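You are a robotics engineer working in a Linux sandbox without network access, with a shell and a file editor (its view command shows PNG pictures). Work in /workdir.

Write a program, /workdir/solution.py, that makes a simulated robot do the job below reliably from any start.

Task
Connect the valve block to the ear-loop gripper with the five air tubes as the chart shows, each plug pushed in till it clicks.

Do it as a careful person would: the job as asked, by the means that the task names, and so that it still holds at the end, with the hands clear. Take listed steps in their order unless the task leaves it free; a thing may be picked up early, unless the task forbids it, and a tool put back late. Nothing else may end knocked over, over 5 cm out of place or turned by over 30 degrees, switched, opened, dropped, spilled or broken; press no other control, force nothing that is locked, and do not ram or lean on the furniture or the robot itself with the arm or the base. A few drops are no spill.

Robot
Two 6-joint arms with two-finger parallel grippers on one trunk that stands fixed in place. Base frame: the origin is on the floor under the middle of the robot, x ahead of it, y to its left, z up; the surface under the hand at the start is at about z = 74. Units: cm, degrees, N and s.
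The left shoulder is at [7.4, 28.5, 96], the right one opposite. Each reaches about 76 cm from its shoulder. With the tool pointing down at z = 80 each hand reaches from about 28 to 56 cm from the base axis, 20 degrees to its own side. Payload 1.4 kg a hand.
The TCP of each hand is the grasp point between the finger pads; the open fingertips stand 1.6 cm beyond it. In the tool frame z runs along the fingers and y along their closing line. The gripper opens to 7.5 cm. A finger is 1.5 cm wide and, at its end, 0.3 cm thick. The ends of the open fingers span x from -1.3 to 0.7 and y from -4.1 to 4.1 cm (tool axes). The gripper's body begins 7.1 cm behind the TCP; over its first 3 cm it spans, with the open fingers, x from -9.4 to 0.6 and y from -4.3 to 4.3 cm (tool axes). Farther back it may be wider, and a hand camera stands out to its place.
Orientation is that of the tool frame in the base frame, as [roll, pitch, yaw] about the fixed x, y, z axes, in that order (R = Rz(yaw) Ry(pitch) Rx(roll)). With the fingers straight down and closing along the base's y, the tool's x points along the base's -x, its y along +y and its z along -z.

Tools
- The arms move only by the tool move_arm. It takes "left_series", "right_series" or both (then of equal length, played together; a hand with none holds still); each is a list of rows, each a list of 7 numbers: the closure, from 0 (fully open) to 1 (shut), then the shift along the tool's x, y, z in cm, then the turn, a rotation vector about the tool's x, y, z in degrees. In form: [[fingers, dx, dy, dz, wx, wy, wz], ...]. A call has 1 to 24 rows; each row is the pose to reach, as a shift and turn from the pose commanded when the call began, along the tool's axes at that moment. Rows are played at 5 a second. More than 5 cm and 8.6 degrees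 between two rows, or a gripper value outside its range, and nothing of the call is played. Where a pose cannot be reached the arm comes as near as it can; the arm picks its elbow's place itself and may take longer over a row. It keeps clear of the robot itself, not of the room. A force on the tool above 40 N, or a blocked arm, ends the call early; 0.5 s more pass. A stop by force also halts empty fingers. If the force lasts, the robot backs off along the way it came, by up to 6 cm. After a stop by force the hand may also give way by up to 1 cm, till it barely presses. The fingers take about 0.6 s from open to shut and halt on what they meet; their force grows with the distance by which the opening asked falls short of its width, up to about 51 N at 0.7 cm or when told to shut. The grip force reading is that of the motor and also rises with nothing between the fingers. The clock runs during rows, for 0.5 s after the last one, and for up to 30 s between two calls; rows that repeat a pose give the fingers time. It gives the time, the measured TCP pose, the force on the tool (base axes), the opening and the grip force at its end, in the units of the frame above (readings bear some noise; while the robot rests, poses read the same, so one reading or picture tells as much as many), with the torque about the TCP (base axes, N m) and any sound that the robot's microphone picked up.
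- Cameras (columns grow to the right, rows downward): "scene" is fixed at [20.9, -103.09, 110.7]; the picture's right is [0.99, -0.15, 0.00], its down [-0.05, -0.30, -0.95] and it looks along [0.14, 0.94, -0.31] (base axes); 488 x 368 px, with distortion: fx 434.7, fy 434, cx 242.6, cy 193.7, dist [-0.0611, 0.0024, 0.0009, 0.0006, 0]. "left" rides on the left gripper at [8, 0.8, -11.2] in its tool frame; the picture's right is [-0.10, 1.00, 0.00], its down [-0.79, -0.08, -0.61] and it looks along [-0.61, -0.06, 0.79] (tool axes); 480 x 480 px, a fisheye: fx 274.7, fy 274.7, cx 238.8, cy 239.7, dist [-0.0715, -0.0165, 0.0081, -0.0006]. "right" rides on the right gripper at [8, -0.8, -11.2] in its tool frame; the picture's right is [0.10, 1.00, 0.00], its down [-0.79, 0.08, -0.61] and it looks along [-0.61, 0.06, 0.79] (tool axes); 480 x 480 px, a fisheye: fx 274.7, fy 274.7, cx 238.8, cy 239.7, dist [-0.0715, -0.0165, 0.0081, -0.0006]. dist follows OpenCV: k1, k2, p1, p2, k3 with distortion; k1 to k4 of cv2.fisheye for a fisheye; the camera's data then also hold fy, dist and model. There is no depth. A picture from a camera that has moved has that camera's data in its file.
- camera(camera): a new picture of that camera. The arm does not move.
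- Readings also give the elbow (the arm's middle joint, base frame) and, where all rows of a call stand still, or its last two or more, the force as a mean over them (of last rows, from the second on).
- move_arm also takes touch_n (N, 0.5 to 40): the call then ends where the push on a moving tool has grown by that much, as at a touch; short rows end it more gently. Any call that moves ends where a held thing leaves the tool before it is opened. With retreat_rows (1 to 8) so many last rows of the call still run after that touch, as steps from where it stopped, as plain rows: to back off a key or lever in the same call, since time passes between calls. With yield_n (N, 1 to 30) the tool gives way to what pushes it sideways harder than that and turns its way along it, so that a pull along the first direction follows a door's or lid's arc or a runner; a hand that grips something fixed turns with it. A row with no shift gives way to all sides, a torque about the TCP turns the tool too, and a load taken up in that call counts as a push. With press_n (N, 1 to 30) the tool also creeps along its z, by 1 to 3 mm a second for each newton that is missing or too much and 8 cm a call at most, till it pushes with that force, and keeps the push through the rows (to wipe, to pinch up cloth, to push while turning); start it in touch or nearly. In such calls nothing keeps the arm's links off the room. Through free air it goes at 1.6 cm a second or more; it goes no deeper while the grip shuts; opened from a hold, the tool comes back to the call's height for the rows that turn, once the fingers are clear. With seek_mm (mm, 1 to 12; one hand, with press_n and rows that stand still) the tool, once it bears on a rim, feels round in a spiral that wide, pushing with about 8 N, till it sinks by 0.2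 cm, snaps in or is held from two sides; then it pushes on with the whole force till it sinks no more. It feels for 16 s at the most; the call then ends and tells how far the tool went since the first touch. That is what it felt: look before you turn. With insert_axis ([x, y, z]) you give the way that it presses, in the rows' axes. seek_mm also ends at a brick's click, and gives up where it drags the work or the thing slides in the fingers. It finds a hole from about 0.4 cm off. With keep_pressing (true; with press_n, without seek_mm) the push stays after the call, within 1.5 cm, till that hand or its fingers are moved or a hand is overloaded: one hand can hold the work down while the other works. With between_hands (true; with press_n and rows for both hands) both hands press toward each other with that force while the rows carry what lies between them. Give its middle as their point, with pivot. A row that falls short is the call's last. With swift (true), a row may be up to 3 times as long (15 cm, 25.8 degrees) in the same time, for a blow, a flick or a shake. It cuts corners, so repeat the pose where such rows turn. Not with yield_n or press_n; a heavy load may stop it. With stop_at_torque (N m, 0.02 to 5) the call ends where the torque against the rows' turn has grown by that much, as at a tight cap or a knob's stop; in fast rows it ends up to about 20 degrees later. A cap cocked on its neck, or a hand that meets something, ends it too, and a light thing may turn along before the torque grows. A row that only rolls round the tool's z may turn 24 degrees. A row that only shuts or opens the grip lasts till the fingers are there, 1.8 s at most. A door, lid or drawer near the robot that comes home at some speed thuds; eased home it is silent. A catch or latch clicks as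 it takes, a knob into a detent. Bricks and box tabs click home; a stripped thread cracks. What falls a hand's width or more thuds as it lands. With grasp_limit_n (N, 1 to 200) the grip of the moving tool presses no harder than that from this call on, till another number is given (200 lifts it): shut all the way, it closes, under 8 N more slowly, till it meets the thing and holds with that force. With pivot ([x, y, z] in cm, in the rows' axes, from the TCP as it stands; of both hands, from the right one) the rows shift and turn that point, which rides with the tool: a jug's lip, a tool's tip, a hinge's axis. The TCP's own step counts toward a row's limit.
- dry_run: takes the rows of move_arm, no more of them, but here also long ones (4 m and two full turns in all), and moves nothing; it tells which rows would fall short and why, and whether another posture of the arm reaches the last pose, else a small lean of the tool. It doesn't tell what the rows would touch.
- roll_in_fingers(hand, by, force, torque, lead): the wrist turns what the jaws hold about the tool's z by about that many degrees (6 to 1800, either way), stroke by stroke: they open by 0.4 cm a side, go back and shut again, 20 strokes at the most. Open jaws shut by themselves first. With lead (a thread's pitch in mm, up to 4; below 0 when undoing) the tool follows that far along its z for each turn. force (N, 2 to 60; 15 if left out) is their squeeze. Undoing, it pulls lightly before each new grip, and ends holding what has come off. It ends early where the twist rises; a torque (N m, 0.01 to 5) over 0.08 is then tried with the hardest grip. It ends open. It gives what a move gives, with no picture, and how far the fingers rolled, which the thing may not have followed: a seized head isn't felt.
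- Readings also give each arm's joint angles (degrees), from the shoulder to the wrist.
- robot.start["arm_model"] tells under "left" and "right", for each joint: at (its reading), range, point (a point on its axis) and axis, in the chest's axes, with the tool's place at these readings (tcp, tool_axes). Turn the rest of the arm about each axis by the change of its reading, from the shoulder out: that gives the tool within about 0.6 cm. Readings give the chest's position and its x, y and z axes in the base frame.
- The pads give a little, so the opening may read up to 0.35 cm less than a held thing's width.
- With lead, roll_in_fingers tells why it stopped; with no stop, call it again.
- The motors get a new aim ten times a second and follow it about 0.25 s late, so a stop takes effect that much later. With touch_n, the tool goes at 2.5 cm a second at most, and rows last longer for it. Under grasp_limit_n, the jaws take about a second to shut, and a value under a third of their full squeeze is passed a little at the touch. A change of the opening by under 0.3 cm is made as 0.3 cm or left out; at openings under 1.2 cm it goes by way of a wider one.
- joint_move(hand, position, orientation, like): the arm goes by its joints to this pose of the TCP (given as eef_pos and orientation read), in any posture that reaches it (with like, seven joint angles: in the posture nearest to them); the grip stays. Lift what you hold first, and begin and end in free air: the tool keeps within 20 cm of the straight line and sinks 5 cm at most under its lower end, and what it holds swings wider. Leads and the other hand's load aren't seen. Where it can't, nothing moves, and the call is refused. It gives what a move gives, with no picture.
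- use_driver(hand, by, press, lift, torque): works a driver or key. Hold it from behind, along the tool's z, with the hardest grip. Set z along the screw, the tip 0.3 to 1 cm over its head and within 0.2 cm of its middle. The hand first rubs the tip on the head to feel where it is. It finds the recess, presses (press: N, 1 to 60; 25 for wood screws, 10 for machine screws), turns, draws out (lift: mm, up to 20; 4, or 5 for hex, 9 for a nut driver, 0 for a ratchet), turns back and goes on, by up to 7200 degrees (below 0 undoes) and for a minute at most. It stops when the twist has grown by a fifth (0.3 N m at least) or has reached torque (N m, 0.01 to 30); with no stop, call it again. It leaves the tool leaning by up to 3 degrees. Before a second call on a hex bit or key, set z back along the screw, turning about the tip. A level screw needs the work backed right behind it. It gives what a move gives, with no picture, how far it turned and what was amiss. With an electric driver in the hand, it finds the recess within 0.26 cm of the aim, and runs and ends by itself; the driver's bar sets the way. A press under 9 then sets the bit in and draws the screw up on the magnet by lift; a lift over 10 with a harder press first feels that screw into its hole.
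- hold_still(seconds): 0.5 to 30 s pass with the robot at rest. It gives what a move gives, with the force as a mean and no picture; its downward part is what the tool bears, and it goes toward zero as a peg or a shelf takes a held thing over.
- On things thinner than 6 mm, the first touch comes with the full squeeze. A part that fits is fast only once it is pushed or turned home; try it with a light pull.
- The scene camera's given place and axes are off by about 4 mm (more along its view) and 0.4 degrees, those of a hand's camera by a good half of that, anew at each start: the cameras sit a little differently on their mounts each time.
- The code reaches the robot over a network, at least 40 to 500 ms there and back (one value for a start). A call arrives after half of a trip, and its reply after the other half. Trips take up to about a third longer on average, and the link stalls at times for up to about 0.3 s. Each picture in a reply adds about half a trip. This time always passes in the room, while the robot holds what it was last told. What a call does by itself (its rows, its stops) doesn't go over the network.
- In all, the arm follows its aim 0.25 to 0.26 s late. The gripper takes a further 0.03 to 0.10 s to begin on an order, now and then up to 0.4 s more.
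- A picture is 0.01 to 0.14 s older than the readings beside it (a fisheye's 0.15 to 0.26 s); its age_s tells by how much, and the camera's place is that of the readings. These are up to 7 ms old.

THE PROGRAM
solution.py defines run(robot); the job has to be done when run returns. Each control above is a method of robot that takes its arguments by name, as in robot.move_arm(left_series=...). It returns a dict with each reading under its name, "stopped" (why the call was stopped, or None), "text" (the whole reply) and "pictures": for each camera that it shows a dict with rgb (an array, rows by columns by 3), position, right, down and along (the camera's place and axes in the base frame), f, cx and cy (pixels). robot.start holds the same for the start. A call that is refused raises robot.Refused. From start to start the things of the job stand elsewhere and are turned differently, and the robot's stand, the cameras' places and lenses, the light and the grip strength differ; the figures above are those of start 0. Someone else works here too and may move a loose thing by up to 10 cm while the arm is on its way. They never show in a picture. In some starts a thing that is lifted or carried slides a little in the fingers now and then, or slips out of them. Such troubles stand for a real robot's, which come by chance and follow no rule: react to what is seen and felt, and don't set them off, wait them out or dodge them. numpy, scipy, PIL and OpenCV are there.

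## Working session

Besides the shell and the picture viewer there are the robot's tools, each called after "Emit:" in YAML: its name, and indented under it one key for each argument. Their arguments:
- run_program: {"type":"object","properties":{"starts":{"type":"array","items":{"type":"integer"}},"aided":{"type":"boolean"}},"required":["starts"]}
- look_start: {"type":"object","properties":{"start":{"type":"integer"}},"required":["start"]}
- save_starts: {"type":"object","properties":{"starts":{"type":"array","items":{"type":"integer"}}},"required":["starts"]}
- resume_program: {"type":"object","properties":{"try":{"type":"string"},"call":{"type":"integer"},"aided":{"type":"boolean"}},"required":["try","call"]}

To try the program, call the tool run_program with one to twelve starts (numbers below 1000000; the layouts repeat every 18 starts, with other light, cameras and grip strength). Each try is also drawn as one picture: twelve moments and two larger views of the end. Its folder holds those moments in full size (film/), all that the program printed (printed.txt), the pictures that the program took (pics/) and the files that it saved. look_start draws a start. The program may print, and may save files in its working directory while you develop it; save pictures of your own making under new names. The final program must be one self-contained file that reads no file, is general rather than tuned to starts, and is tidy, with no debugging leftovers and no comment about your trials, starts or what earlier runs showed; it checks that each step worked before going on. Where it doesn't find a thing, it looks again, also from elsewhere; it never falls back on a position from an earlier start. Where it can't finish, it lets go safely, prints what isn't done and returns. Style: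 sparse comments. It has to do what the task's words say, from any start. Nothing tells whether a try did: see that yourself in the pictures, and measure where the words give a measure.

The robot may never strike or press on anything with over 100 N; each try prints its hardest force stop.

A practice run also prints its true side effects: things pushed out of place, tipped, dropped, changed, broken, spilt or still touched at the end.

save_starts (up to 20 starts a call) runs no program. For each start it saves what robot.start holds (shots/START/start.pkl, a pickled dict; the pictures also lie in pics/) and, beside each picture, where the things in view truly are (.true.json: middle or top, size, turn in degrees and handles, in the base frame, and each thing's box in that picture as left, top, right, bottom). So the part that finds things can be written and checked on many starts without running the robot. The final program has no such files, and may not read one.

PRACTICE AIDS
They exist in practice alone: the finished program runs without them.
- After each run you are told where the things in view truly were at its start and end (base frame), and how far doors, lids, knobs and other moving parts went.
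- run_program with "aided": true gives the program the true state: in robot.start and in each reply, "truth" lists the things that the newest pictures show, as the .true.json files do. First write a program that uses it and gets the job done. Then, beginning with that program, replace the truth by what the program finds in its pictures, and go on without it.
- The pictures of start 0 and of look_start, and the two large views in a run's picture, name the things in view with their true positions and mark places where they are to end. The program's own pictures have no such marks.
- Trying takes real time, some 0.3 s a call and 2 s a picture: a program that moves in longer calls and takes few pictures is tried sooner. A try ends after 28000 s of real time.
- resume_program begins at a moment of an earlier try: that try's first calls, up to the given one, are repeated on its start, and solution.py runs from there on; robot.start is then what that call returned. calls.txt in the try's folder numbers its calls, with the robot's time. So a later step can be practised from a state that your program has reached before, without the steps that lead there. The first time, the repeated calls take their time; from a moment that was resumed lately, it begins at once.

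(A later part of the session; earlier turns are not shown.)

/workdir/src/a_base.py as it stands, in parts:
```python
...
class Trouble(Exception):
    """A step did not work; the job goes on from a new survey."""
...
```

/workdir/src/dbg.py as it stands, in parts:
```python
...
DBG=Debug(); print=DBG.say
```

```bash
    def look(self):
        reply = self.robot.camera(camera=self.side)
        DBG.picture(self, reply)  #D
        return self.view(reply["pictures"][self.side])

    def calibrate_mount(self, views):
        """Place the camera by where the open fingertips show; the brightest of several pictures sets them off."""
        light = np.max([view.rgb.max(2) for view in views], 0)
        light = cv2.resize(light, None, fx=4, fy=4, interpolation=cv2.INTER_CUBIC)
        view = views[-1]
        expected = view.project(view.tool.at(self.FINGERTIPS))
        tips = []
        for x, y in np.int32(4 * expected):
            window = light[y - 44:y + 56, x - 40:x + 40]
            _, labels = cv2.connectedComponents(np.uint8(window < np.percentile(window, [8, 80]).mean()))
            finger = labels == np.bincount(labels[-1], labels[-1] > 0).argmax()
            top = finger.any(1).argmax()
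            tips.append([(x - 39.5 + np.nonzero(finger[top:top + 14])[1].mean()) / 4 - 0.5, (y - 44 + top) / 4 - 0.5])
        across = [np.eye(3) - np.outer(ray, ray) for ray in view.rays(tips) @ view.tool.R]
        place = np.linalg.solve(sum(across), sum(A @ tip for A, tip in zip(across, self.FINGERTIPS)))
        print(self.side, "mount", place - self.mount.p)  #D
        if np.linalg.norm(place - self.mount.p) < 1.0:
            self.mount.p = place
            self.finger_shift = np.mean(tips - expected, 0)

    def sight(self, view, block_pose):
        """Remember where the camera stood as seen from the block."""
        self.sightings.append((self.q, Pose(block_pose.local(view.camera.p), block_pose.R.T @ view.camera.R)))

    def calibrate_joints(self):
        """Fit the joint offsets and the level block's place to all sightings."""
        def block_pose(x):
            return Pose(np.array([x[6], x[7], BLOCK_TOP]), turn(UP * x[8]))

        def errors(x):
            out, block = [x[:6] / [0.5, 0.6, 0.6, 3, 3, 3]], block_pose(x)
            for q, camera in self.sightings:
                tool = self.chain(q + x[:6])[0]
                out += [(tool.at(self.mount.p) - block.at(camera.p)) / 0.2,
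                        turn_of(tool.R @ self.mount.R @ (block.R @ camera.R).T) / 0.6]
            return np.concatenate(out)

        fit = least_squares(errors, np.r_[self.offset, self.block.pose.p[:2], self.block.pose.yaw], loss="soft_l1")
        self.offset, self.block.pose = fit.x[:6], block_pose(fit.x)
        print(self.side, "offsets", self.offset, "block", fit.x[6:], "res", np.abs(fit.fun[6:]).reshape(-1, 6).max(0))  #D


def play(robot, plans, pace=1.0, hold=0):
    """Run the arms' aims together and return what was heard."""
    series = {arm: arm.steps(aims, pace) for arm, aims in plans.items()}
    count = max(map(len, series.values())) + hold
    heard = ""
    for first in range(0, count, 24):
        part = {arm: (aims + aims[-1:] * count)[first:min(first + 24, count)] for arm, aims in series.items()}
        reply = robot.move_arm(**{f"{arm.side}_series": arm.rows(aims) for arm, aims in part.items()})
        DBG.move(reply)  #D
        heard += "".join(line for line in reply["text"].splitlines() if line.startswith("heard"))
        for arm, aims in part.items():
            arm.note(reply)
            arm.aim = arm.q if reply["stopped"] else aims[-1]
        if reply["stopped"]:
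            raise Trouble(f"a move was stopped: {reply['stopped']}")
    return heard


def hand_points(width):
    """Points on the outside of the hand and its camera, in the tool frame."""
    z = np.arange(1.6, -20, -1.0)
    knots = [-20, -11, -10, -7.1, -5.5, -2.5, 1.6]
    back = np.interp(z, knots, [-8.5, -8.5, -9.4, -9.4, -7, -4.4, -1.0])
    half = np.interp(z, knots, [4, 4, 4.6, 4.4, width / 2 + 2.4, width / 2 + 1.7, width / 2 + 0.3])
    points = [(b + (0.7 - b) * u, h * v, depth) for depth, b, h in zip(z, back, half)
              for u in np.linspace(0, 1, 6) for v in (-1, -0.5, 0, 0.5, 1) if u in (0, 1) or abs(v) == 1]
    return np.array(points + list(itertools.product(np.arange(1.5, 11, 1.5), (-2.6, 0, 2.6), (-14.5, -12, -9.8))))
E
cat > src/e_job.py <<'E'
class Job:
    SLAB = (Pose(np.zeros(3), np.eye(3)), np.array([-20, -43, 79.5]), np.array([17.2, 43, 86]))
    OPENING = 2.7

    def __init__(self, robot):
        self.robot = robot
        self.arms = [Arm(robot, "left", Block("valve")), Arm(robot, "right", Block("gripper"))]
        self.seated = set()
        self.views = []
        self.hand = hand_points(self.OPENING)
        self.holding = None

    # ---- moving

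    def boxes(self, margin=0.0):
        return [box for arm in self.arms if arm.block.pose for box in arm.block.boxes(margin)]

    def clearance(self, tool):
        """The hand's distance from the blocks, the chart and the robot's stand, and its body's from the table."""
        points = tool.at(self.hand)
        gaps = [np.maximum(low - pose.local(points), pose.local(points) - high).max(1).min()
                for pose, low, high in self.boxes() + [self.SLAB]]
        return min(*gaps, points[self.hand[:, 2] < -5, 2].min() - TABLE)

    def follow(self, paths, pace=1.0, hold=0):
        before = {arm: arm.q if len(path) < 2 else path[-2] for arm, path in paths.items()}
        play(self.robot, {arm: arm.lead(path) for arm, path in paths.items()}, pace, hold)
        for arm, path in paths.items():
            miss = np.linalg.norm(arm.tool().p - arm.tool(path[-1]).p)
            DBG.lag(arm, path[-1])  #D
            arm.learn_lag(before[arm])
            if miss > 3:
                raise Trouble(f"the {arm.side} hand fell short by {miss:.1f} cm")

    def go(self, arm, *poses, pace=1.0, hold=0):
        self.follow({arm: [arm.need(pose) for pose in poses]}, pace, hold)

    def route(self, arm, pose, start=None):
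        """A joint path to this pose, over as much extra height as keeps the hand clear."""
        start = arm.q if start is None else start
        goal, here = arm.need(pose), arm.tool(start)
        room = min(2.5, self.clearance(here), self.clearance(pose)) - 0.3
        for first, last in ((0, 0), (4, 0), (0, 4), (4, 4), (9, 4), (4, 9), (9, 9), (14, 14)):
            ends = [arm.reach(p.moved(UP * rise)) for p, rise in ((here, first), (pose, last))]
            if any(q is None for q in ends):
                continue
            tools = [arm.tool(q) for q in np.linspace(*ends, 14)]
            floor = min(here.p[2], pose.p[2], TABLE + 8) - 0.5
            if all(self.clearance(tool) > room and tool.p[2] > floor for tool in tools):
                return ends[:1] * (first > 0) + ends[1:] * (last > 0) + [goal]
        raise Trouble(f"no clear way for the {arm.side} hand")

    def travel(self, goals):
        self.follow({arm: self.route(arm, pose) for arm, pose in goals.items()})

    def grip(self, arm, width):
        arm.open_to(width)
        play(self.robot, {arm: [arm.aim]}, hold=3)

    @staticmethod
    def perch(arm, shift=(0, 0, 0)):
        return Pose(np.array([34, -6 + 28 * arm.sign, 99.]) + shift, tool_turn(180))

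    # ---- finding the blocks

    def prepare(self):
        """Find each block, and calibrate each arm and its camera on it."""
        views = {arm: [arm.view(self.robot.start["pictures"][arm.side])] for arm in self.arms}
        for shift in ([0, 0, 0], [-5, 5, 2], [3, -5, 0], [-4, 11, 4], [-4, -11, 4]):
            self.travel({arm: Pose(np.array([41, -9.5 + 14 * arm.sign, 94]) + shift, tool_turn(180, -25))
                         for arm in self.arms})
            for arm in self.arms:
                views[arm].append(arm.look())
                pose = None if arm.block.pose else arm.block.search(views[arm][-1])
                if pose:
                    arm.sight(views[arm][-1], pose)
                    arm.block.pose = pose
                    arm.calibrate_joints()
            if all(arm.block.pose for arm in self.arms):
                break
        else:
            raise Trouble("a block was not found")
        for place, swing, tilt in (([-5, 0, 10], 0, -55), ([-6, 4, 11], -25, -35)):
            self.travel({arm: Pose(arm.block.pose.at(np.multiply(place, [1, arm.sign, 1])),
                                   tool_turn(arm.block.pose.yaw + 180 + swing * arm.sign, tilt)) for arm in self.arms})
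            for arm in self.arms:
                view = arm.look()
                views[arm].append(view)
                pose = arm.block.locate(view, arm.block.pose, 8) or arm.block.search(view)
                if pose:
                    arm.sight(view, pose)
                    arm.calibrate_joints()
        for arm in self.arms:
            arm.calibrate_mount(views[arm])
            arm.calibrate_joints()

    # ---- finding the plugs

    def missing(self):
        return [(colour, arm) for colour in COLOURS for arm in self.arms if (colour, arm.side) not in self.seated]

    def survey(self):
        """The loose plugs by colour, from left to right; where one does not show, look from other places too."""
        self.views, found = [], []
        wanted = {colour: sum(c == colour for c, _ in self.missing()) for colour in COLOURS}
        for shift in ([0, 0, 0], [9, -9, -2], [-4, 9, -2], [13, 8, 0]):
            goals = {arm: self.perch(arm, np.multiply(shift, [1, arm.sign, 1])) for arm in self.arms}
            goals = {arm: pose for arm, pose in goals.items() if np.linalg.norm(arm.tool().p - pose.p) > 2}
            for arm in goals:
                arm.open_to(self.OPENING)
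            if goals:
                self.travel(goals)
            for arm in self.arms:
                self.views.append(arm.look())
                seen = self.views[-1].plugs([36, arm.tool().p[1]], (24, 34), self.boxes(0.5))
                found += [plug for plug in seen if plug.score > 0.62]
            found.sort(key=lambda plug: np.linalg.norm(plug.p - plug.view.camera.p) / 100 - plug.score)
            loose = {colour: [] for colour in COLOURS}
            for plug in found:
                same = loose[plug.colour]
                if len(same) < wanted[plug.colour] and all(np.linalg.norm(plug.p - p.p) > 4 for p in same):
                    same.append(plug)
            complete = {colour: sorted(plugs, key=lambda plug: -plug.p[1]) for colour, plugs in loose.items()
                        if plugs and len(plugs) == wanted[colour]}
            begun = [colour for colour in COLOURS if wanted[colour] == 1]
            DBG.survey(loose)  #D
            if complete and all(colour in complete for colour in begun):
                break
        return complete

    def choose(self, loose):
        """Finish a begun tube, else take the one nearest the blocks, first at the end that drags the other least."""
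        colour = min(loose, key=lambda c: (len(loose[c]), -np.mean([plug.p[0] for plug in loose[c]])))
        pairs = list(zip([arm for c, arm in self.missing() if c == colour], loose[colour]))
        if len(pairs) == 1:
            return pairs[0]
        spans = [np.linalg.norm(arm.block.pose.at(arm.block.port_of(colour)) - other.p)
                 for (arm, _), (_, other) in zip(pairs, pairs[::-1])]
        return pairs[int(np.argmin(spans))]

    def refind(self, arm, plug, radius):
        view = arm.look()
        near = view.plugs(plug.p, (radius, radius), self.boxes(0.2), [plug.colour])
        for other in near:
            if np.linalg.norm(other.p - plug.p) < 2 and abs((other.heading - plug.heading) % 360 - 180) < 30 \
                    and other.score < 0.62:
                other.heading += 180
        DBG.plug(arm, plug, near)  #D
        return min(near, key=lambda other: np.linalg.norm(other.p - plug.p), default=None)

    # ---- picking

    @staticmethod
    def grasp_pose(plug, grasp):
        """The tool's pose with the fingertips down on the table beside the plug."""
        swing, tilt, lean = grasp
        R = tool_turn(plug.heading + swing, tilt, lean)
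        tips = box_points([-1.0, -Job.OPENING / 2 - 0.2, 1.6], [0.7, Job.OPENING / 2 + 0.2, 1.6]) @ R.T
        p = plug.p - R @ HELD
        if tilt != TILT or lean:
            p = p + R[:, 2] * (TABLE - p[2] - tips[:, 2].min()) / R[2, 2]
        return Pose(p, R)

    @staticmethod
    def hover(pose):
        return pose.moved(1.5 * UP - 5 * pose.R[:, 2])

    def feasible(self, arm, plug, grasp, margin=1.0):
        pose = self.grasp_pose(plug, grasp)
        poses = (pose, self.hover(pose))
        return all(self.clearance(p) > 0.6 * margin for p in poses) and \
            all(arm.reach(p, 4 * margin) is not None for p in poses)

    def port_grasp(self, arm, plug, margin=1.0):
        return next((g for g in ((swing, TILT, 0) for swing in (0, 10, -10, 18, -18))
                     if self.feasible(arm, plug, g, margin)), None)

    def any_grasp(self, arm, plug):
        options = itertools.product((0, 15, -15, 30, -30, 45, -45), (0, 180), (0, 18, -18, TILT), (0, 12, -12, 24, -24))
        options = sorted(options, key=lambda o: abs(o[0]) + o[1] / 9 + abs(o[2] - 10) / 3 + 1.5 * abs(o[3]))
        return next((g for g in ((swing + flip, tilt, lean) for swing, flip, tilt, lean in options)
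                     if self.feasible(arm, plug, g)), None)

    def crowded(self, plug):
        """Whether another tube lies under the plug or where the fingertips go."""
        view = plug.view
        others = np.max([t for c, t in zip(COLOURS, view.tints()) if c != plug.colour], 0) * view.open_part(self.boxes(0.2))
        along, across = level(plug.heading), level(plug.heading + 90)
        grid = plane(plug.p - 0.45 * UP - 0.3 * along, along, across, 2.2, 1.5, 0.1)
        s, t = np.abs((grid - plug.p) @ along), np.abs((grid - plug.p) @ across)
        foreign = (view.sample(others, grid) > 0.6) & ((t > 1.0) | ((s > 1.2) & (t > 0.7)))
        print("   foreign", foreign.sum())  #D
        return foreign.sum() > 25

    def pick(self, arm, plug, for_port):
        """Take the plug and lift it. Returns the grasp, or None where it has to be laid elsewhere first."""
        plan = self.port_grasp if for_port else self.any_grasp
        arm.open_to(self.OPENING)
        for _ in range(4):
            grasp = plan(arm, plug)
            if grasp is None:
                return None
            self.travel({arm: self.hover(self.grasp_pose(plug, grasp))})
            seen = self.refind(arm, plug, 13)
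            if seen is None:
                raise Trouble(f"the {plug.colour} plug is not where it was")
            settled = np.linalg.norm(seen.p - plug.p) < 2.5 and level(seen.heading) @ level(plug.heading) > 0.97
            plug.p, plug.heading, plug.view = seen.p, seen.heading, seen.view
            if settled:
                break
        else:
            raise Trouble(f"the {plug.colour} plug does not stay put")
        grasp = plan(arm, plug)
        if grasp is None or (for_port and self.crowded(plug)):
            return None
        for _ in range(4):
            self.go(arm, self.grasp_pose(plug, grasp).moved(1.3 * UP), pace=0.6)
            seen = self.refind(arm, plug, 4)
            if seen is None:
                raise Trouble(f"the {plug.colour} plug is lost from sight")
            plug.p = seen.p
            if np.linalg.norm((self.grasp_pose(plug, grasp).p - arm.tool().p)[:2]) < 0.45:
                break
        else:
            raise Trouble(f"the hand does not settle over the {plug.colour} plug")
        pose = self.grasp_pose(plug, grasp)
        down = arm.lead([arm.need(pose.moved(UP * h)) for h in (0.4, -0.5)])
        play(self.robot, {arm: down}, 0.4)
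        print("   down", arm.tool().p - pose.p, turn_of(arm.tool().R @ pose.R.T))  #D
        self.refind(arm, plug, 4)  #D
        self.grip(arm, 0)
        print("   width", arm.width, arm.tool().p - pose.p)  #D
        self.holding = arm, plug, grasp
        self.go(arm, pose.moved(1.5 * UP), self.hover(pose), pace=0.7)
        if not 1.1 < arm.width < 1.8:
            raise Trouble(f"the grip on the {plug.colour} plug reads {arm.width} cm")
        return grasp

    def in_hand(self, view, colour):
        """How far the plug's body sits ahead of its planned place in the fingers, and how long it looks."""
        grid = view.tool.at(plane(HELD, AXIS, [0, 1, 0], 2.6, 0.45, 0.05))
        profile = view.sample(view.tints()[COLOURS.index(colour)], grid).mean(1)
        DBG.hand(view, colour, profile)  #D
        middle = np.convolve(profile, np.ones(36), "same").argmax()
        if profile[max(middle - 12, 0):middle + 12].mean() < 0.7:
            return None
        body = profile > 0.5
        ahead, behind = body[middle:].argmin(), body[middle::-1].argmin()
        return (middle + ahead - 0.5) * 0.05 - 3.6, (ahead + behind - 1) * 0.05

    # ---- laying down

    def free_spot(self, arm, plug, carrier, grasp):
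        """A bare place nearby from which this arm can take the plug to its port."""
        step = 0.25
        grid = plane(np.array([34., -10., TABLE + 0.3]), [1, 0, 0], [0, 1, 0], 22, 52, step)
        bare, nearest = np.zeros(grid.shape[:2], np.uint8), np.full(grid.shape[:2], np.inf)
        for view in self.views:
            distance = np.linalg.norm(grid - view.camera.p, axis=2)
            use = (view.sample(view.open_part(self.boxes()), grid) > 0.9) & (distance < nearest)
            bare[use], nearest[use] = view.sample(view.tints()[-1], grid)[use] < 0.8, distance[use]
        room = cv2.distanceTransform(bare, cv2.DIST_L2, 5) * step
        room = cv2.erode(room, np.ones((1, 17), np.uint8))
        cost = np.linalg.norm(grid - plug.p, axis=2) + 12 * np.maximum(0, 4 - room) + 100 * (room < 2)
        for other in self.arms:
            if (plug.colour, other.side) in self.seated:
                port = other.block.pose.at(other.block.port_of(plug.colour))
                cost += 10 * np.maximum(0, np.linalg.norm(grid - port, axis=2) - 44)
        places, cost = grid[::6, ::6].reshape(-1, 3), cost[::6, ::6].ravel()
        for k in np.argsort(cost)[:300]:
            spot = Plug(plug.colour, np.r_[places[k, :2], LYING], 90 * arm.sign, 1, None)
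            if self.feasible(arm, spot, (0, TILT, 0), 2.5) and self.feasible(carrier, spot, grasp):
                return spot
        return None

    def lay_down(self, arm):
        """Lay the held plug on a free spot, for this arm to take."""
        carrier, plug, grasp = self.holding
        grasp = (180 * round(grasp[0] / 180), *grasp[1:])
        spot = self.free_spot(arm, plug, carrier, grasp) or plug
        print("   lay", spot.p, spot.heading)  #D
        pose = self.grasp_pose(spot, grasp)
        self.travel({carrier: self.hover(pose)})
        play(self.robot, {carrier: carrier.lead([carrier.need(pose.moved(UP * h)) for h in (1.3, 0)])}, 0.5)
        self.grip(carrier, self.OPENING)
        self.holding = None
        self.go(carrier, pose.moved(1.5 * UP), self.hover(pose), pace=0.7)

    # ---- plugging in

    def insert(self, arm, colour):
        block, port = arm.block, arm.block.port_of(colour)
        pose, stem = block.pose, None

        def measure():
            nonlocal pose, stem
            view = arm.look()
            held = self.in_hand(view, colour)
            if arm.width < 1.1 or held is None:
                raise Trouble(f"the {colour} plug slipped out")
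            if stem is None or colour != "black":
                stem = HELD + AXIS * (held[0] + STEM_TIP)
            seen = block.locate(view, pose) or block.locate(view, block.pose)
            if seen is None:
                raise Trouble(f"the {block.kind} block does not show well")
            pose = seen
            tip = pose.local(view.tool.at(stem)) - port
            print("   tip", tip, "held", np.array(held), "marks", block.quality, "tilt", turn_of(pose.R.T @ view.tool.R @ port_turn(0).T), DBG.truth(colour, view.tool.p))  #D
            return tip

        def above(offset):
            R = pose.R @ port_turn(0)
            return Pose(pose.at(port + offset) - R @ stem, R)

        held = self.in_hand(arm.look(), colour)
        print("   held", held)  #D
        if held is None or not -0.25 < held[0] < 0.6:
            raise Trouble(f"the {colour} plug sits badly in the fingers")
        stem = HELD + AXIS * (held[0] + STEM_TIP)
        self.travel({arm: above([-2, 0, 7])})
        measure()
        self.go(arm, above(2.0 * UP), pace=0.6)
        measure()
        for bias in ([0, 0], [0, 0], [0.3, 0], [-0.3, 0], [0.55, 0], [-0.55, 0]):
            for _ in range(3):
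                self.go(arm, above([*bias, 0.45]), pace=0.5, hold=1)
                if np.linalg.norm(measure()[:2] - bias) < 0.2:
                    break
            play(self.robot, {arm: arm.lead([arm.need(above([*bias, h])) for h in (-0.2, -0.9)])}, 0.3, 1)
            tip = measure()
            if tip[2] < -0.35:
                break
        else:
            raise Trouble(f"the {colour} plug does not find its port")
        q = arm.need(above([*tip[:2], -1.2]))
        for force in (15, 21, 27, 33):
            heard = play(self.robot, {arm: [arm.pressing(q, force)]}, 0.5, 2)
            print("   push", force, heard, arm.tool().p - arm.tool(q).p)  #D
            if heard:
                break
        play(self.robot, {arm: [q]}, 0.8, 1)
        tip = measure()
        if not heard and tip[2] > -1.0:
            raise Trouble(f"the {colour} plug does not click")
        self.grip(arm, self.OPENING)
        self.holding = None
        self.seated.add((colour, arm.side))
        tool = arm.tool()
        self.go(arm, tool.moved(pose.R @ [-2.5, 0, 1]), tool.moved(pose.R @ [-6, 0, 8]), pace=0.7)

    # ---- the whole job

    def connect(self, arm, plug):
        if self.pick(arm, plug, True):
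            self.insert(arm, plug.colour)
            return
        for carrier in sorted(self.arms, key=lambda a: a is not arm):
            if self.pick(carrier, plug, False):
                self.lay_down(arm)
                return
        raise Trouble(f"no hand reaches the {plug.colour} plug")

    def recover(self, arm):
        """Back off from where a step failed, and put down what is still held."""
        for a in self.arms:
            if a.tool().p[2] < BLOCK_TOP + 6:
                self.go(a, a.tool().moved(4 * UP), pace=0.6)
        if self.holding and self.holding[0].width > 0.2:
            self.lay_down(arm)
        self.holding = None

    def work(self):
        self.prepare()
        for _ in range(40):
            if not self.missing():
                break
            loose = self.survey()
            if not loose:
                break
            arm, plug = self.choose(loose)
            DBG.task(self, arm, plug)  #D
            try:
                self.connect(arm, plug)
            except Trouble as trouble:
                print("Trying again:", trouble)
                self.recover(arm)
        self.travel({arm: self.perch(arm) for arm in self.arms})
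        [arm.look() for arm in self.arms]  #D


def run(robot):
    job = Job(robot)
    DBG.begin(job)  #D
    try:
        job.work()
    except Trouble as trouble:
        print("Stopped:", trouble)
    finally:  #D
        DBG.end(job)  #D
    for colour, arm in job.missing():
        print(f"Not done: the {colour} tube at the {arm.block.kind} block")
E
cat > src/dbg.py <<'E'
import pickle, time, builtins
np.set_printoptions(precision=2, suppress=True, linewidth=200)
class Debug:
    def __init__(s): s.calls=0; s.things=[]; s.t=0; s.log=[]; s.lines=[]; s.job=None; s.t0=time.time(); s.pic=None
    def begin(s,job): s.job=job
    def say(s,*a):
        s.lines.append(f"[{s.calls}] "+" ".join(str(x) for x in a))
        if str(a[0]).startswith(("Trying","Stopped","Not done","SUM")): builtins.print(f"[{s.calls}]",*a)
    def picture(s,arm,reply):
        s.calls+=1; s.things=reply.get('truth') or s.things
        s.log.append(('pic',s.calls,arm.side,arm.q.copy(),arm.offset.copy(),arm.width,(arm.mount.p.copy(),arm.mount.R),arm.finger_shift,reply.get('truth')))
    def move(s,reply):
        s.calls+=1; s.t=reply['t']; s.last=reply
        extra=[l for l in reply['text'].splitlines() if not l.startswith(('left','right','chest','t:'))]
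        if extra or reply['stopped']: s.say('   !!',reply['stopped'],extra)
        s.log.append(('move',s.calls,reply['text']))
    def lag(s,arm,q):
        s.log.append(('lag',s.calls,arm.side,q,arm.q.copy(),arm.aim.copy()))
        e=arm.tool().p-arm.tool(q).p
        if np.linalg.norm(e)>0.8: s.say('   miss',arm.side,e,arm.aim-arm.q)
    def truth(s,colour,p):
        T=[t for t in s.things if t['name']==colour+' plug']
        if not T: return ''
        t=min(T,key=lambda t:np.linalg.norm(np.array(t['centre'])-p)); return f"true {t['centre']} {t['yaw']} {t['tilt']}"
    def survey(s,loose): s.say('survey',' '.join(f"{c}:"+','.join(f"({p.p[0]:.0f} {p.p[1]:.0f} {p.heading:.0f})" for p in P) for c,P in loose.items() if P))
    def plug(s,arm,plug,near):
        s.say('   see',[(p.p[:2].round(2).tolist(),int(p.heading),round(float(p.score),2),(np.array([AXIS,[0,1,0]])@(p.view.tool.local(p.p)-HELD)).round(2).tolist()) for p in near],s.truth(plug.colour,plug.p))
    def hand(s,view,colour,profile): pass
    def task(s,job,arm,plug):
        s.say(f'== {plug.colour} {arm.side} at',plug.p[:2],plug.heading,f't={s.t} real={time.time()-s.t0:.0f}'); s.state(job); s.flush()
    def state(s,job):
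        d={'seated':set(job.seated),'arms':[{k:v for k,v in a.__dict__.items() if k in('offset','lag','closure','aim','finger_shift','zero','limits','points','axes')}|{'home':(a.home.p,a.home.R),'mount':(a.mount.p,a.mount.R),'block':a.block.pose and (a.block.pose.p,a.block.pose.R)} for a in job.arms]}
        s.log.append(('state',s.calls,pickle.dumps(d)))
    def flush(s):
        open('log.txt','w').write('\n'.join(s.lines)+'\n'); pickle.dump(s.log,open('log.pkl','wb'))
    def end(s,job):
        s.say(f'SUM seated {len(job.seated)} t={s.t} real={time.time()-s.t0:.0f}'); s.flush()
DBG=Debug(); print=DBG.say
E
cat > build.py <<'E'
import sys,pickle,base64,textwrap,numpy as np,cv2
M=pickle.load(open('/workdir/blk2.pkl','rb')); L='# The blocks\' lettering (top labels, front labels, title) as small grey PNG pictures.\nLETTERING = {\n'
for k in ('valve','gripper'):
    P,T=M[k][:2]
    def norm(t): lo,hi=np.percentile(t,[1,99]); return np.round(np.clip((t-lo)/(hi-lo),0,1)*7).astype(np.uint8)*36
    rows=[np.hstack([norm(t) for t in ts]) for ts in (T[1:15:3],T[2:15:3],T[15:])]
    w=max(r.shape[1] for r in rows); S=np.vstack([np.pad(r,((0,0),(0,w-r.shape[1])),mode='edge') for r in rows])
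    import io; from PIL import Image
    im=Image.fromarray(S//36,'P'); im.putpalette([v*36 for v in range(8) for _ in range(3)]); f=io.BytesIO(); im.save(f,'PNG',optimize=True,bits=4)
    b=base64.b64encode(f.getvalue()).decode()
    L+=f'    "{k}":\n'+'\n'.join(f'        "{l}"' for l in textwrap.wrap(b,108))+',\n'
L+='}\n'
parts=[open(f'/workdir/src/{n}.py').read() for n in ('a_base','b_view','c_block','d_arm','e_job')]
final='final' in sys.argv
src='\n\n'.join(parts[:1]+([] if final else [open('/workdir/src/dbg.py').read()])+parts[1:]+[L])
if final: src=''.join(l for l in src.splitlines(True) if not l.rstrip().endswith('#D'))
for a in sys.argv[1:]:
    if a.endswith('.py'): src+='\n\n'+open(a).read()
open('/workdir/solution.py','w').write(src); print(len(src),len(L))
E
python3 build.py && cat > t5.py <<'E'
import pickle,time,glob
from solution import *
from builtins import print
import cam
class R: start=pickle.load(open('shots/0/start.pkl','rb'))
t=time.time(); J=Job(R); print(time.time()-t)
for arm,f in zip(J.arms,('005_left','006_right')):
    c=cam.load(f'runs/004_start0/pics/{f}.png'); v=View(c.d,Pose(c.p,c.R)); t=time.time(); p=arm.block.search(v); print(p.p,p.yaw,arm.block.quality,time.time()-t)
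    arm.block.pose=Pose(np.r_[p.p[:2],BLOCK_TOP],turn(UP*p.yaw))
    for pose in (J.perch(arm),Pose(arm.block.pose.at([0,0,2]),port_turn(0))):
        t=time.time(); print(arm.reach(pose),J.clearance(pose),time.time()-t)
    t=time.time(); print(len(arm.steps(J.route(arm,J.perch(arm)),1)),time.time()-t)
import json
for s in range(18):
    T={}
    for c in ('scene','left','right'):
        for t in json.load(open(f'shots/{s}/pics/000_{c}.true.json'))['things']:
            if 'plug' in t['name']: T[tuple(t['centre'])]=t
    for a in J.arms: a.block.pose=None
    out=''
    for p,t in T.items():
        arm=J.arms[p[1]<-10]; y=(t['yaw']+90)%180-90; pl=Plug('x',np.array(p),y+90*arm.sign,1,None)
        g=J.port_grasp(arm,pl)
        if g is None: t0=time.time(); out+=f" {t['name'][:3]}{p[:2]}->{J.any_grasp(arm,pl)} {time.time()-t0:.1f}s"
    print(s,out)
E
python3 t5.py
```

```text
53514 6434
0.005726337432861328
[48.34 -6.14 78.5 ] -0.8540521603009211 (np.int64(18), 18) 0.4371938705444336
[13.87 13.61 87.05 79.33 90.   13.84] 15.650000000000002 0.0013306140899658203
[ 49.15  49.99  89.37  -2.44 128.28  33.53] -0.839705974418882 0.001425027847290039
5 0.008879423141479492
[ 49.46 -31.07  78.07] 1.6772604963482105 (np.int64(18), 18) 0.4225437641143799
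[-7.05 11.94 89.1  78.96 90.   -7.03] 15.02467331028198 0.0013089179992675781
[ -1.91  27.9  137.51 -40.4   88.45  -1.09] -0.8683400461951518 0.0019817352294921875
3 0.01198577880859375
0  yel(24.7, 4.0)->(0, 18, 0) 0.0s bla(39.7, 3.2)->(0, 0, 0) 0.0s
1 
2 
3 
4 
5 
6 
7 
8 
9  yel(18.1, 16.3)->(45, 35.0, 12) 0.0s yel(20.4, -41.3)->(180, 35.0, 0) 0.0s
10 
11  yel(17.8, 28.2)->(30, 35.0, 24) 0.0s yel(19.5, -29.4)->(0, 0, -24) 0.0s
12  yel(19.5, 30.7)->(0, 0, 24) 0.0s yel(16.8, -26.8)->None 0.0s
13 
14 
15  gre(43.9, 14.5)->(0, 0, 0) 0.0s bla(37.8, 8.5)->(0, 18, 0) 0.0s
16  blu(20.7, -38.5)->(-15, 18, -12) 0.0s yel(19.3, 0.1)->(0, 0, 24) 0.0s
17 
```

```bash
cd /workdir && cat > lim.py <<'E'
_task=DBG.task; _n=[0]
def _limited(*a):
    _n[0]+=1
    if _n[0]>4: raise Trouble('limit')
    _task(*a)
DBG.task=_limited
E
python3 build.py lim.py
```

```text
53641 6434
```

Emit:
run_program:
  starts: [0,1,2]
  aided: true

```text
start 0: the program ran to its end; ended at 173 s after 159 calls; force stops 0; side effects: none; picture: runs/007_start0/film.png
truly, at the start (base frame, cm): blue air tube middle [29.8, -10.8, 74.3]; blue plug middle [31.1, 17.9, 74.7], turned -3.0 degrees; blue plug middle [28.6, -39.6, 74.7], turned -4.0 degrees; red air tube middle [37.6, -7.2, 74.3]; red plug middle [40.7, 21.5, 74.7], turned -6.0 degrees; red plug middle [34.6, -35.8, 74.7], turned -6.0 degrees; yellow air tube middle [26.9, -24.8, 74.3]; yellow plug middle [24.7, 4.0, 74.7], turned 5.0 degrees; yellow plug middle [29.2, -53.5, 74.7], turned 4.0 degrees; green air tube middle [40.7, -19.3, 74.3]; green plug middle [42.1, 9.4, 74.7], turned -7.0 degrees; green plug middle [41.0, -48.1, 74.7], turned 1.0 degrees; black air tube middle [39.1, -25.6, 74.3]; black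 plug middle [39.7, 3.2, 74.7], turned -4.0 degrees; black plug middle [39.3, -54.4, 74.7], turned 0.0 degrees
truly, at the end (base frame, cm): blue air tube middle [29.8, -10.8, 74.3]; blue plug middle [31.1, 17.9, 74.7], turned -3.0 degrees; blue plug middle [28.6, -39.6, 74.7], turned -4.0 degrees; red air tube middle [37.7, -7.3, 74.3]; red plug middle [40.7, 21.3, 74.7], turned -2.0 degrees; red plug middle [34.6, -35.9, 74.7], turned -6.0 degrees; yellow air tube middle [26.9, -24.8, 74.3]; yellow plug middle [24.7, 4.0, 74.7], turned 5.0 degrees; yellow plug middle [29.2, -53.5, 74.7], turned 4.0 degrees; green air tube middle [38.8, -20.9, 78.3]; green plug middle [49.5, -8.7, 78.7], turned 28.0 degrees; green plug middle [22.9, -35.1, 74.8], turned -162.0 degrees; black air tube middle [38.5, -20.6, 74.3]; black plug middle [41.0, 7.8, 74.8], turned -14.0 degrees; black plug middle [34.6, -48.8, 74.8], turned -13.0 degrees
[61] Trying again: the green plug does not find its port
[78] Trying again: the black plug sits badly in the fingers
[151] Trying again: the green plug slipped out
[159] Stopped: limit
[159] SUM seated 1 t=172.4 real=350
[159] Not done: the blue tube at the valve block
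[159] Not done: the blue tube at the gripper block
[159] Not done: the red tube at the valve block
[159] Not done: the red tube at the gripper block
[159] Not done: the yellow tube at the valve block
[159] Not done: the yellow tube at the gripper block
[159] Not done: the green tube at the gripper block
[159] Not done: the black tube at the valve block
[159] Not done: the black tube at the gripper block

start 1: the program ran to its end; ended at 209 s after 230 calls; force stops 0; side effects: none; picture: runs/007_start1/film.png
truly, at the start (base frame, cm): blue air tube middle [24.0, -15.1, 74.3]; blue plug middle [23.8, 13.7, 74.7], turned 0.0 degrees; blue plug middle [24.2, -43.9, 74.7], turned 0.0 degrees; red air tube middle [31.8, -13.1, 74.4]; red plug middle [32.1, 15.6, 74.7], turned 0.0 degrees; red plug middle [28.7, -41.6, 74.7], turned -17.0 degrees; yellow air tube middle [26.8, -4.8, 74.3]; yellow plug middle [24.1, 23.9, 74.7], turned 5.0 degrees; yellow plug middle [29.5, -33.5, 74.7], turned 5.0 degrees; green air tube middle [36.8, -5.7, 74.3]; green plug middle [39.4, 23.0, 74.7], turned -5.0 degrees; green plug middle [34.2, -34.4, 74.7], turned -5.0 degrees; black air tube middle [30.2, -20.3, 74.3]; black plug middle [28.9, 8.3, 74.7], turned 5.0 degrees; black plug middle [33.2, -48.8, 74.7], turned 4.0 degrees; tube chart middle [67.8, -6.3, 87.3], turned -94.0 degrees
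truly, at the end (base frame, cm): blue air tube middle [24.0, -15.1, 74.3]; blue plug middle [23.8, 13.7, 74.7], turned 0.0 degrees; blue plug middle [24.2, -43.9, 74.7], turned 0.0 degrees; red air tube middle [31.7, -13.1, 74.4]; red plug middle [32.8, 15.7, 74.7], turned -2.0 degrees; red plug middle [28.8, -41.6, 74.8], turned -17.0 degrees; yellow air tube middle [26.8, -4.8, 74.3]; yellow plug middle [24.1, 23.9, 74.7], turned 5.0 degrees; yellow plug middle [29.5, -33.5, 74.7], turned 5.0 degrees; green air tube middle [36.2, -0.9, 74.4]; green plug middle [38.5, 27.6, 74.8], turned -168.0 degrees; green plug middle [34.6, -29.6, 74.8], turned -3.0 degrees; black air tube middle [30.2, -20.3, 74.3]; black plug middle [28.9, 8.3, 74.7], turned 5.0 degrees; black plug middle [33.2, -48.8, 74.7], turned 4.0 degrees
[63] Trying again: the green plug does not find its port
[116] Trying again: the green plug does not find its port
[167] Trying again: the green plug does not find its port
[222] Trying again: the green plug does not find its port
[230] Stopped: limit
[230] SUM seated 0 t=208.4 real=453
[230] Not done: the blue tube at the valve block
[230] Not done: the blue tube at the gripper block
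[230] Not done: the red tube at the valve block
[230] Not done: the red tube at the gripper block
[230] Not done: the yellow tube at the valve block
[230] Not done: the yellow tube at the gripper block
[230] Not done: the green tube at the valve block
[230] Not done: the green tube at the gripper block
[230] Not done: the black tube at the valve block
[230] Not done: the black tube at the gripper block

start 2: the program ran to its end; ended at 259 s after 230 calls; force stops 0; side effects: none; picture: runs/007_start2/film.png
truly, at the start (base frame, cm): blue air tube middle [34.8, -15.1, 74.3]; blue plug middle [33.5, 13.7, 74.7], turned 3.0 degrees; blue plug middle [36.1, -43.9, 74.7], turned 3.0 degrees; red air tube middle [42.9, 1.6, 74.3]; red plug middle [43.4, 30.4, 74.7], turned -2.0 degrees; red plug middle [42.1, -27.1, 74.7], turned -8.0 degrees; yellow air tube middle [31.5, -5.1, 74.3]; yellow plug middle [32.1, 23.7, 74.7], turned -1.0 degrees; yellow plug middle [30.9, -33.9, 74.7], turned -1.0 degrees; green air tube middle [45.8, -7.7, 74.3]; green plug middle [45.9, 21.1, 74.7], turned 0.0 degrees; green plug middle [45.7, -36.5, 74.7], turned 0.0 degrees; black air tube middle [40.3, -11.4, 74.3]; black plug middle [39.9, 17.4, 74.7], turned 1.0 degrees; black plug middle [41.0, -40.2, 74.7], turned 2.0 degrees
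truly, at the end (base frame, cm): blue air tube middle [34.8, -15.1, 74.3]; blue plug middle [33.5, 13.7, 74.7], turned 3.0 degrees; blue plug middle [36.1, -43.9, 74.7], turned 3.0 degrees; red air tube middle [39.3, 2.2, 74.4]; red plug middle [37.6, 30.8, 74.8], turned 11.0 degrees; red plug middle [41.9, -26.4, 74.8], turned 4.0 degrees; yellow air tube middle [31.5, -5.1, 74.3]; yellow plug middle [32.1, 23.7, 74.7], turned -1.0 degrees; yellow plug middle [30.9, -33.9, 74.7], turned -1.0 degrees; green air tube middle [50.8, 8.6, 74.3]; green plug middle [55.1, 36.6, 74.8], turned 12.0 degrees; green plug middle [47.5, -19.9, 74.8], turned -5.0 degrees; black air tube middle [40.3, -11.4, 74.3]; black plug middle [39.9, 17.4, 74.7], turned 1.0 degrees; black plug middle [41.0, -40.2, 74.7], turned 2.0 degrees
[55] Trying again: the red plug does not find its port
[108] Trying again: the green plug does not find its port
[165] Trying again: the green plug does not find its port
[222] Trying again: the green plug does not find its port
[230] Stopped: limit
[230] SUM seated 0 t=258.4 real=517
[230] Not done: the blue tube at the valve block
[230] Not done: the blue tube at the gripper block
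[230] Not done: the red tube at the valve block
[230] Not done: the red tube at the gripper block
[230] Not done: the yellow tube at the valve block
[230] Not done: the yellow tube at the gripper block
[230] Not done: the green tube at the valve block
[230] Not done: the green tube at the gripper block
[230] Not done: the black tube at the valve block
[230] Not done: the black tube at the gripper block
```

```bash
cd /workdir && head -48 runs/007_start1/log.txt | cut -c1-200; echo; head -40 runs/007_start0/log.txt | cut -c1-200
```

```text
[1]    miss right [-0.17  0.26 -0.99] [-0.13  0.09 -0.29  0.67  0.23 -0.15]
[2] left offsets [ 0.    0.29  0.16 -2.34  0.8   0.4 ] block [45.52  0.44 -2.53] res [0.   0.   0.3  0.05 0.03 0.  ]
[3] right offsets [-0.    0.23  0.19 -1.13 -3.71  1.18] block [ 45.62 -24.93   5.26] res [0.   0.   0.31 0.19 0.06 0.  ]
[5] left offsets [-0.    0.35  0.29 -1.74  1.59  2.7 ] block [45.51  0.76 -0.  ] res [0.43 0.44 1.15 0.13 0.28 0.31]
[6] right offsets [-0.    0.24  0.39 -1.31 -2.03  5.35] block [ 45.43 -25.58   0.44] res [0.06 0.05 2.75 0.17 0.62 0.57]
[8] left offsets [ 0.    0.39  0.4  -2.1   1.43  2.31] block [45.56  0.63 -0.41] res [0.61 0.6  0.95 0.09 0.23 0.45]
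[9] right offsets [ 0.    0.36  0.41 -1.48 -2.5   5.14] block [ 45.46 -25.42   0.79] res [0.17 0.48 2.56 0.73 0.62 0.61]
[9] left mount [ 0.22 -0.12 -0.09]
[9] left offsets [-0.    0.33  0.35 -2.02  1.43  2.28] block [45.32  0.55 -0.43] res [0.42 0.57 0.56 0.1  0.2  0.44]
[9] right mount [ 0.5   0.11 -0.4 ]
[9] right offsets [ 0.    0.31  0.66 -1.67 -2.57  5.03] block [ 44.78 -25.39   0.9 ] res [0.3  0.46 1.35 0.75 0.65 0.64]
[12] survey blue:(25 -43 270),(24 14 88) red:(29 -41 254),(33 15 86) yellow:(25 24 94),(30 -33 276) green:(34 -33 266),(40 23 82) black:(29 8 94),(34 -48 274)
[12] == green left at [39.88 22.6 ] 82.0 t=8.4 real=14
[14]    see [([39.73, 22.9], 82, 1.0, [3.09, 0.21])] true [39.4, 23.0, 74.7] -5.0 90
[14]    foreign 0
[16]    see [([39.79, 22.96], 82, 1.0, [0.36, 0.0])] true [39.4, 23.0, 74.7] -5.0 90
[17]    down [ 0.56 -0.54 -0.13] [-0.78 -1.09 -0.08]
[18]    see [([39.88, 22.92], 82, 1.0, [0.34, -0.62])] true [39.4, 22.9, 74.7] -5.0 90
[19]    width 1.42 [ 0.62 -0.55 -0.11]
[21]    held (np.float64(0.5249999999999999), np.float64(2.0))
[23]    tip [-1.95  0.54  6.47] held [0.38 1.9 ] marks (np.int64(18), 18) tilt [0.79 0.12 0.06] true [43.3, -3.2, 86.4] -3.0 2
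[25]    tip [0.19 0.08 2.52] held [0.33 1.85] marks (np.int64(18), 18) tilt [-0.19 -0.46  0.17] true [45.5, -3.8, 82.5] -2.0 2
[27]    tip [0.09 0.15 0.44] held [0.38 1.9 ] marks (np.int64(18), 18) tilt [-0.01 -0.07  0.2 ] true [45.3, -3.6, 80.3] -2.0 2
[29]    tip [ 0.46 -0.1   0.26] held [0.33 1.85] marks (np.int64(18), 18) tilt [-0.8  -1.69  0.61] true [45.5, -3.8, 80.1] -2.0 3
[31]    tip [0.   0.22 0.27] held [0.33 1.85] marks (np.int64(18), 18) tilt [ 0.56 -0.08  0.38] true [45.1, -3.5, 80.1] -2.0 4
[33]    tip [-0.15 -0.04  0.49] held [0.33 1.85] marks (np.int64(18), 18) tilt [-0.16  0.13 -0.4 ] true [45.0, -3.8, 80.3] -3.0 4
[35]    tip [ 0.47 -0.4   0.26] held [0.33 1.9 ] marks (np.int64(18), 18) tilt [-0.73 -1.63  0.31] true [45.5, -4.1, 80.1] -2.0 5
[37]    tip [ 0.2  -0.25  0.28] held [0.33 1.9 ] marks (np.int64(18), 18) tilt [ 0.52  0.03 -0.01] true [45.3, -4.0, 80.2] -2.0 7
[39]    tip [ 0.22 -0.19  0.56] held [0.33 1.9 ] marks (np.int64(18), 18) tilt [-0.16 -0.12 -0.01] true [45.3, -3.9, 80.4] -3.0 7
[41]    tip [ 0.26 -0.07  0.27] held [0.33 1.9 ] marks (np.int64(18), 18) tilt [-0.16  0.29 -0.02] true [45.3, -3.8, 80.1] -3.0 7
[43]    tip [ 0.97 -0.44  0.27] held [0.33 1.9 ] marks (np.int64(18), 18) tilt [-1.22 -1.77  0.43] true [45.9, -4.1, 80.1] -2.0 8
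[45]    tip [-0.19 -0.01  0.27] held [0.33 1.9 ] marks (np.int64(18), 18) tilt [-0.12 -0.24  0.11] true [44.8, -3.7, 80.1] -2.0 10
[47]    tip [-0.2  -0.01 -0.04] held [0.33 1.9 ] marks (np.int64(18), 18) tilt [-0.42 -0.81  0.07] true [44.8, -3.7, 79.8] -2.0 8
[49]    tip [-0.18 -0.01  0.03] held [0.33 1.9 ] marks (np.int64(18), 18) tilt [-0.01  0.77 -0.35] true [44.8, -3.7, 79.8] -3.0 9
[51]    tip [-0.15 -0.01  0.07] held [0.33 1.9 ] marks (np.int64(18), 18) tilt [ 0.41  0.91 -0.58] true [44.9, -3.7, 79.9] -3.0 10
[53]    tip [0.83 0.04 0.64] held [0.33 1.9 ] marks (np.int64(18), 18) tilt [-0.3   0.18  0.38] true [45.8, -3.7, 80.4] -2.0 11
[55]    tip [ 1.33 -0.16  0.27] held [0.33 1.9 ] marks (np.int64(18), 18) tilt [-0.98 -1.58  0.57] true [46.2, -3.8, 80.1] -2.0 10
[57]    tip [-0.41  0.28  0.3 ] held [0.33 1.9 ] marks (np.int64(18), 18) tilt [ 0.23 -0.41  0.48] true [44.5, -3.4, 80.1] -2.0 11
[59]    tip [-0.38 -0.15  0.78] held [0.33 1.9 ] marks (np.int64(18), 18) tilt [-0.34 -0.22  0.02] true [44.6, -3.8, 80.6] -2.0 11
[61]    tip [-0.33 -0.28  0.78] held [0.27 1.85] marks (np.int64(18), 18) tilt [-0.57 -0.44  0.05] true [44.6, -4.0, 80.6] -2.0 11
[63]    tip [-0.07 -0.36  0.29] held [0.27 1.85] marks (np.int64(18), 18) tilt [-0.89 -1.34  0.27] true [44.8, -4.0, 80.1] -2.0 12
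[63] Trying again: the green plug does not find its port
[64]    lay [34.5 23.5 74.7] 90
[71] survey blue:(25 -43 270),(24 13 88) red:(29 -41 254),(32 15 88) yellow:(25 24 94),(30 -32 276) green:(34 -33 270),(35 23 92) black:(29 8 94),(34 -48 276)
[71] == green left at [34.55 23.4 ] 92.0 t=61.6 real=119
[73]    see [([34.44, 23.67], 92, 1.0, [2.94, -0.01])] true [34.1, 23.7, 74.8] 4.0 90
[73]    foreign 0
[75]    see [([34.52, 23.74], 92, 1.0, [0.13, 0.41])] true [34.1, 23.7, 74.8] 4.0 90

[1]    miss left [-0.11  0.53 -0.77] [ 0.13  1.05 -0.94  0.53  0.28 -0.08]
[2] left offsets [-0.    0.44  0.26 -0.28  3.84 -0.48] block [49.54 -3.75 -0.29] res [0.   0.   0.34 0.12 0.   0.  ]
[3] right offsets [ 0.    0.46  0.37 -1.55 -0.17  0.28] block [ 50.11 -30.95   1.54] res [0.   0.   0.54 0.03 0.06 0.  ]
[5] left offsets [-0.    0.57  0.33 -0.48  3.76 -0.65] block [49.5  -3.82 -0.27] res [0.35 0.42 0.7  0.11 0.45 0.56]
[6] right offsets [-0.    0.51  0.49 -1.49  0.61  2.21] block [ 49.72 -31.48  -0.74] res [0.25 0.21 0.85 0.08 0.16 0.34]
[8] left offsets [ 0.    0.59  0.39 -0.3   3.93 -0.22] block [49.55 -3.64  0.12] res [0.79 0.71 0.43 0.12 0.57 0.51]
[9] right offsets [ 0.    0.41  0.62 -1.5   0.43  2.15] block [ 49.65 -31.51  -0.68] res [0.33 0.51 0.79 0.36 0.2  0.48]
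[9] left mount [-0.19 -0.06  0.19]
[9] left offsets [ 0.    0.57  0.34 -0.23  3.88 -0.27] block [49.79 -3.75  0.05] res [0.64 0.58 0.79 0.09 0.62 0.52]
[9] right mount [-0.05 -0.13  0.18]
[9] right offsets [ 0.    0.33  0.45 -1.24  0.34  2.01] block [ 49.81 -31.57  -0.49] res [0.09 0.31 0.87 0.34 0.22 0.43]
[12] survey blue:(29 -39 266),(31 18 86) red:(35 -36 264),(41 22 82) yellow:(29 -53 274),(25 5 94) green:(42 10 80),(41 -48 270) black:(39 -54 272),(39 4 84)
[12] == green left at [41.87  9.88] 80.0 t=9.6 real=14
[14]    see [([41.91, 9.93], 80, 1.0, [2.77, 0.17])] true [42.1, 9.4, 74.7] -7.0 90
[14]    foreign 0
[16]    see [([41.89, 10.04], 80, 0.92, [-0.17, 0.38])] true [42.1, 9.4, 74.7] -7.0 90
[17]    down [-0.04  0.03 -0.42] [ 0.08  0.22 -0.01]
[18]    see [([41.85, 9.99], 82, 1.0, [-0.08, 0.03])] true [42.1, 9.4, 74.7] -7.0 90
[19]    width 1.47 [ 0.12 -0.14 -0.37]
[20]    miss left [ 0.4  -0.56  0.71] [ 0.19 -0.35 -0.11  0.42 -0.52  0.64]
[21]    held (np.float64(0.125), np.float64(2.0500000000000003))
[23]    tip [-2.2   0.09  6.69] held [0.08 1.9 ] marks (np.int64(18), 18) tilt [ 0.77  0.03 -0.23] true [47.5, -8.6, 86.7] 29.0 1
[24]    miss left [-0.41 -0.16 -0.74] [-0.32  0.57 -0.55 -0.43 -0.47 -0.78]
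[25]    tip [-0.55 -0.3   1.34] held [0.08 1.9 ] marks (np.int64(18), 18) tilt [ 0.09  0.45 -0.07] true [49.2, -9.0, 81.3] 29.0 1
[27]    tip [-0.32 -0.33  0.47] held [0.08 1.85] marks (np.int64(18), 18) tilt [-0.17 -0.01 -0.32] true [49.3, -9.0, 80.4] 29.0 1
[29]    tip [-0.    0.15  0.39] held [0.12 1.9 ] marks (np.int64(18), 18) tilt [ 0.44  0.04 -0.24] true [49.6, -8.5, 80.4] 29.0 1
[31]    tip [0.02 0.04 0.01] held [0.08 1.85] marks (np.int64(18), 18) tilt [ 0.38 -0.28 -0.07] true [49.6, -8.7, 79.9] 29.0 1
[33]    tip [-0.09  0.01 -0.16] held [0.12 1.95] marks (np.int64(18), 18) tilt [-0.06  0.64 -0.22] true [49.6, -8.7, 79.8] 29.0 2
[35]    tip [-0.09  0.   -0.32] held [0.12 1.95] marks (np.int64(18), 18) tilt [ 0.09  0.46 -0.23] true [49.6, -8.7, 79.7] 29.0 1
[37]    tip [-0.03  0.05  0.07] held [0.08 1.9 ] marks (np.int64(18), 18) tilt [ 0.62  0.59 -0.05] true [49.6, -8.7, 80.0] 29.0 2
[39]    tip [ 0.18 -0.12  0.45] held [0.12 1.95] marks (np.int64(18), 18) tilt [-0.01  0.08 -0.1 ] true [49.8, -8.8, 80.4] 29.0 1
[41]    tip [ 0.67 -0.32  0.17] held [0.08 1.8 ] marks (np.int64(18), 18) tilt [-0.8  -0.91  0.08] true [50.3, -9.0, 80.1] 29.0 1
[43]    tip [0.03 0.16 0.14] held [0.08 1.85] marks (np.int64(18), 18) tilt [-0.18 -0.32  0.34] true [49.7, -8.5, 80.1] 30.0 1
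[45]    tip [-0.32  0.07  0.42] held [0.08 1.9 ] marks (np.int64(18), 18) tilt [ 0.01  0.14 -0.04] true [49.3, -8.6, 80.4] 29.0 1
[47]    tip [-0.07  0.01 -0.3 ] held [0.08 1.9 ] marks (np.int64(18), 18) tilt [-0.02 -0.41  0.26] true [49.5, -8.7, 79.6] 30.0 1
[49]    tip [-0.01  0.07 -0.02] held [0.08 1.9 ] marks (np.int64(18), 18) tilt [ 0.59  0.81 -0.36] true [49.7, -8.6, 80.0] 29.0 2
[51]    tip [0.71 0.24 0.38] held [0.08 1.9 ] marks (np.int64(18), 18) tilt [ 0.01  0.2  -0.08] true [50.3, -8.4, 80.3] 29.0 1
[53]    tip [0.74 0.26 0.43] held [0.08 1.9 ] marks (np.int64(18), 18) tilt [-0.13  0.09  0.28] true [50.4, -8.4, 80.4] 30.0 1
[55]    tip [ 1.07 -0.04  0.18] held [0.08 1.85] marks (np.int64(18), 18) tilt [-0.91 -1.16  0.27] true [50.7, -8.7, 80.1] 30.0 1
[57]    tip [-0.27 -0.03  0.32] held [0.08 1.9 ] marks (np.int64(18), 18) tilt [ 0.02 -0.43  0.08] true [49.3, -8.7, 80.3] 29.0 1
```

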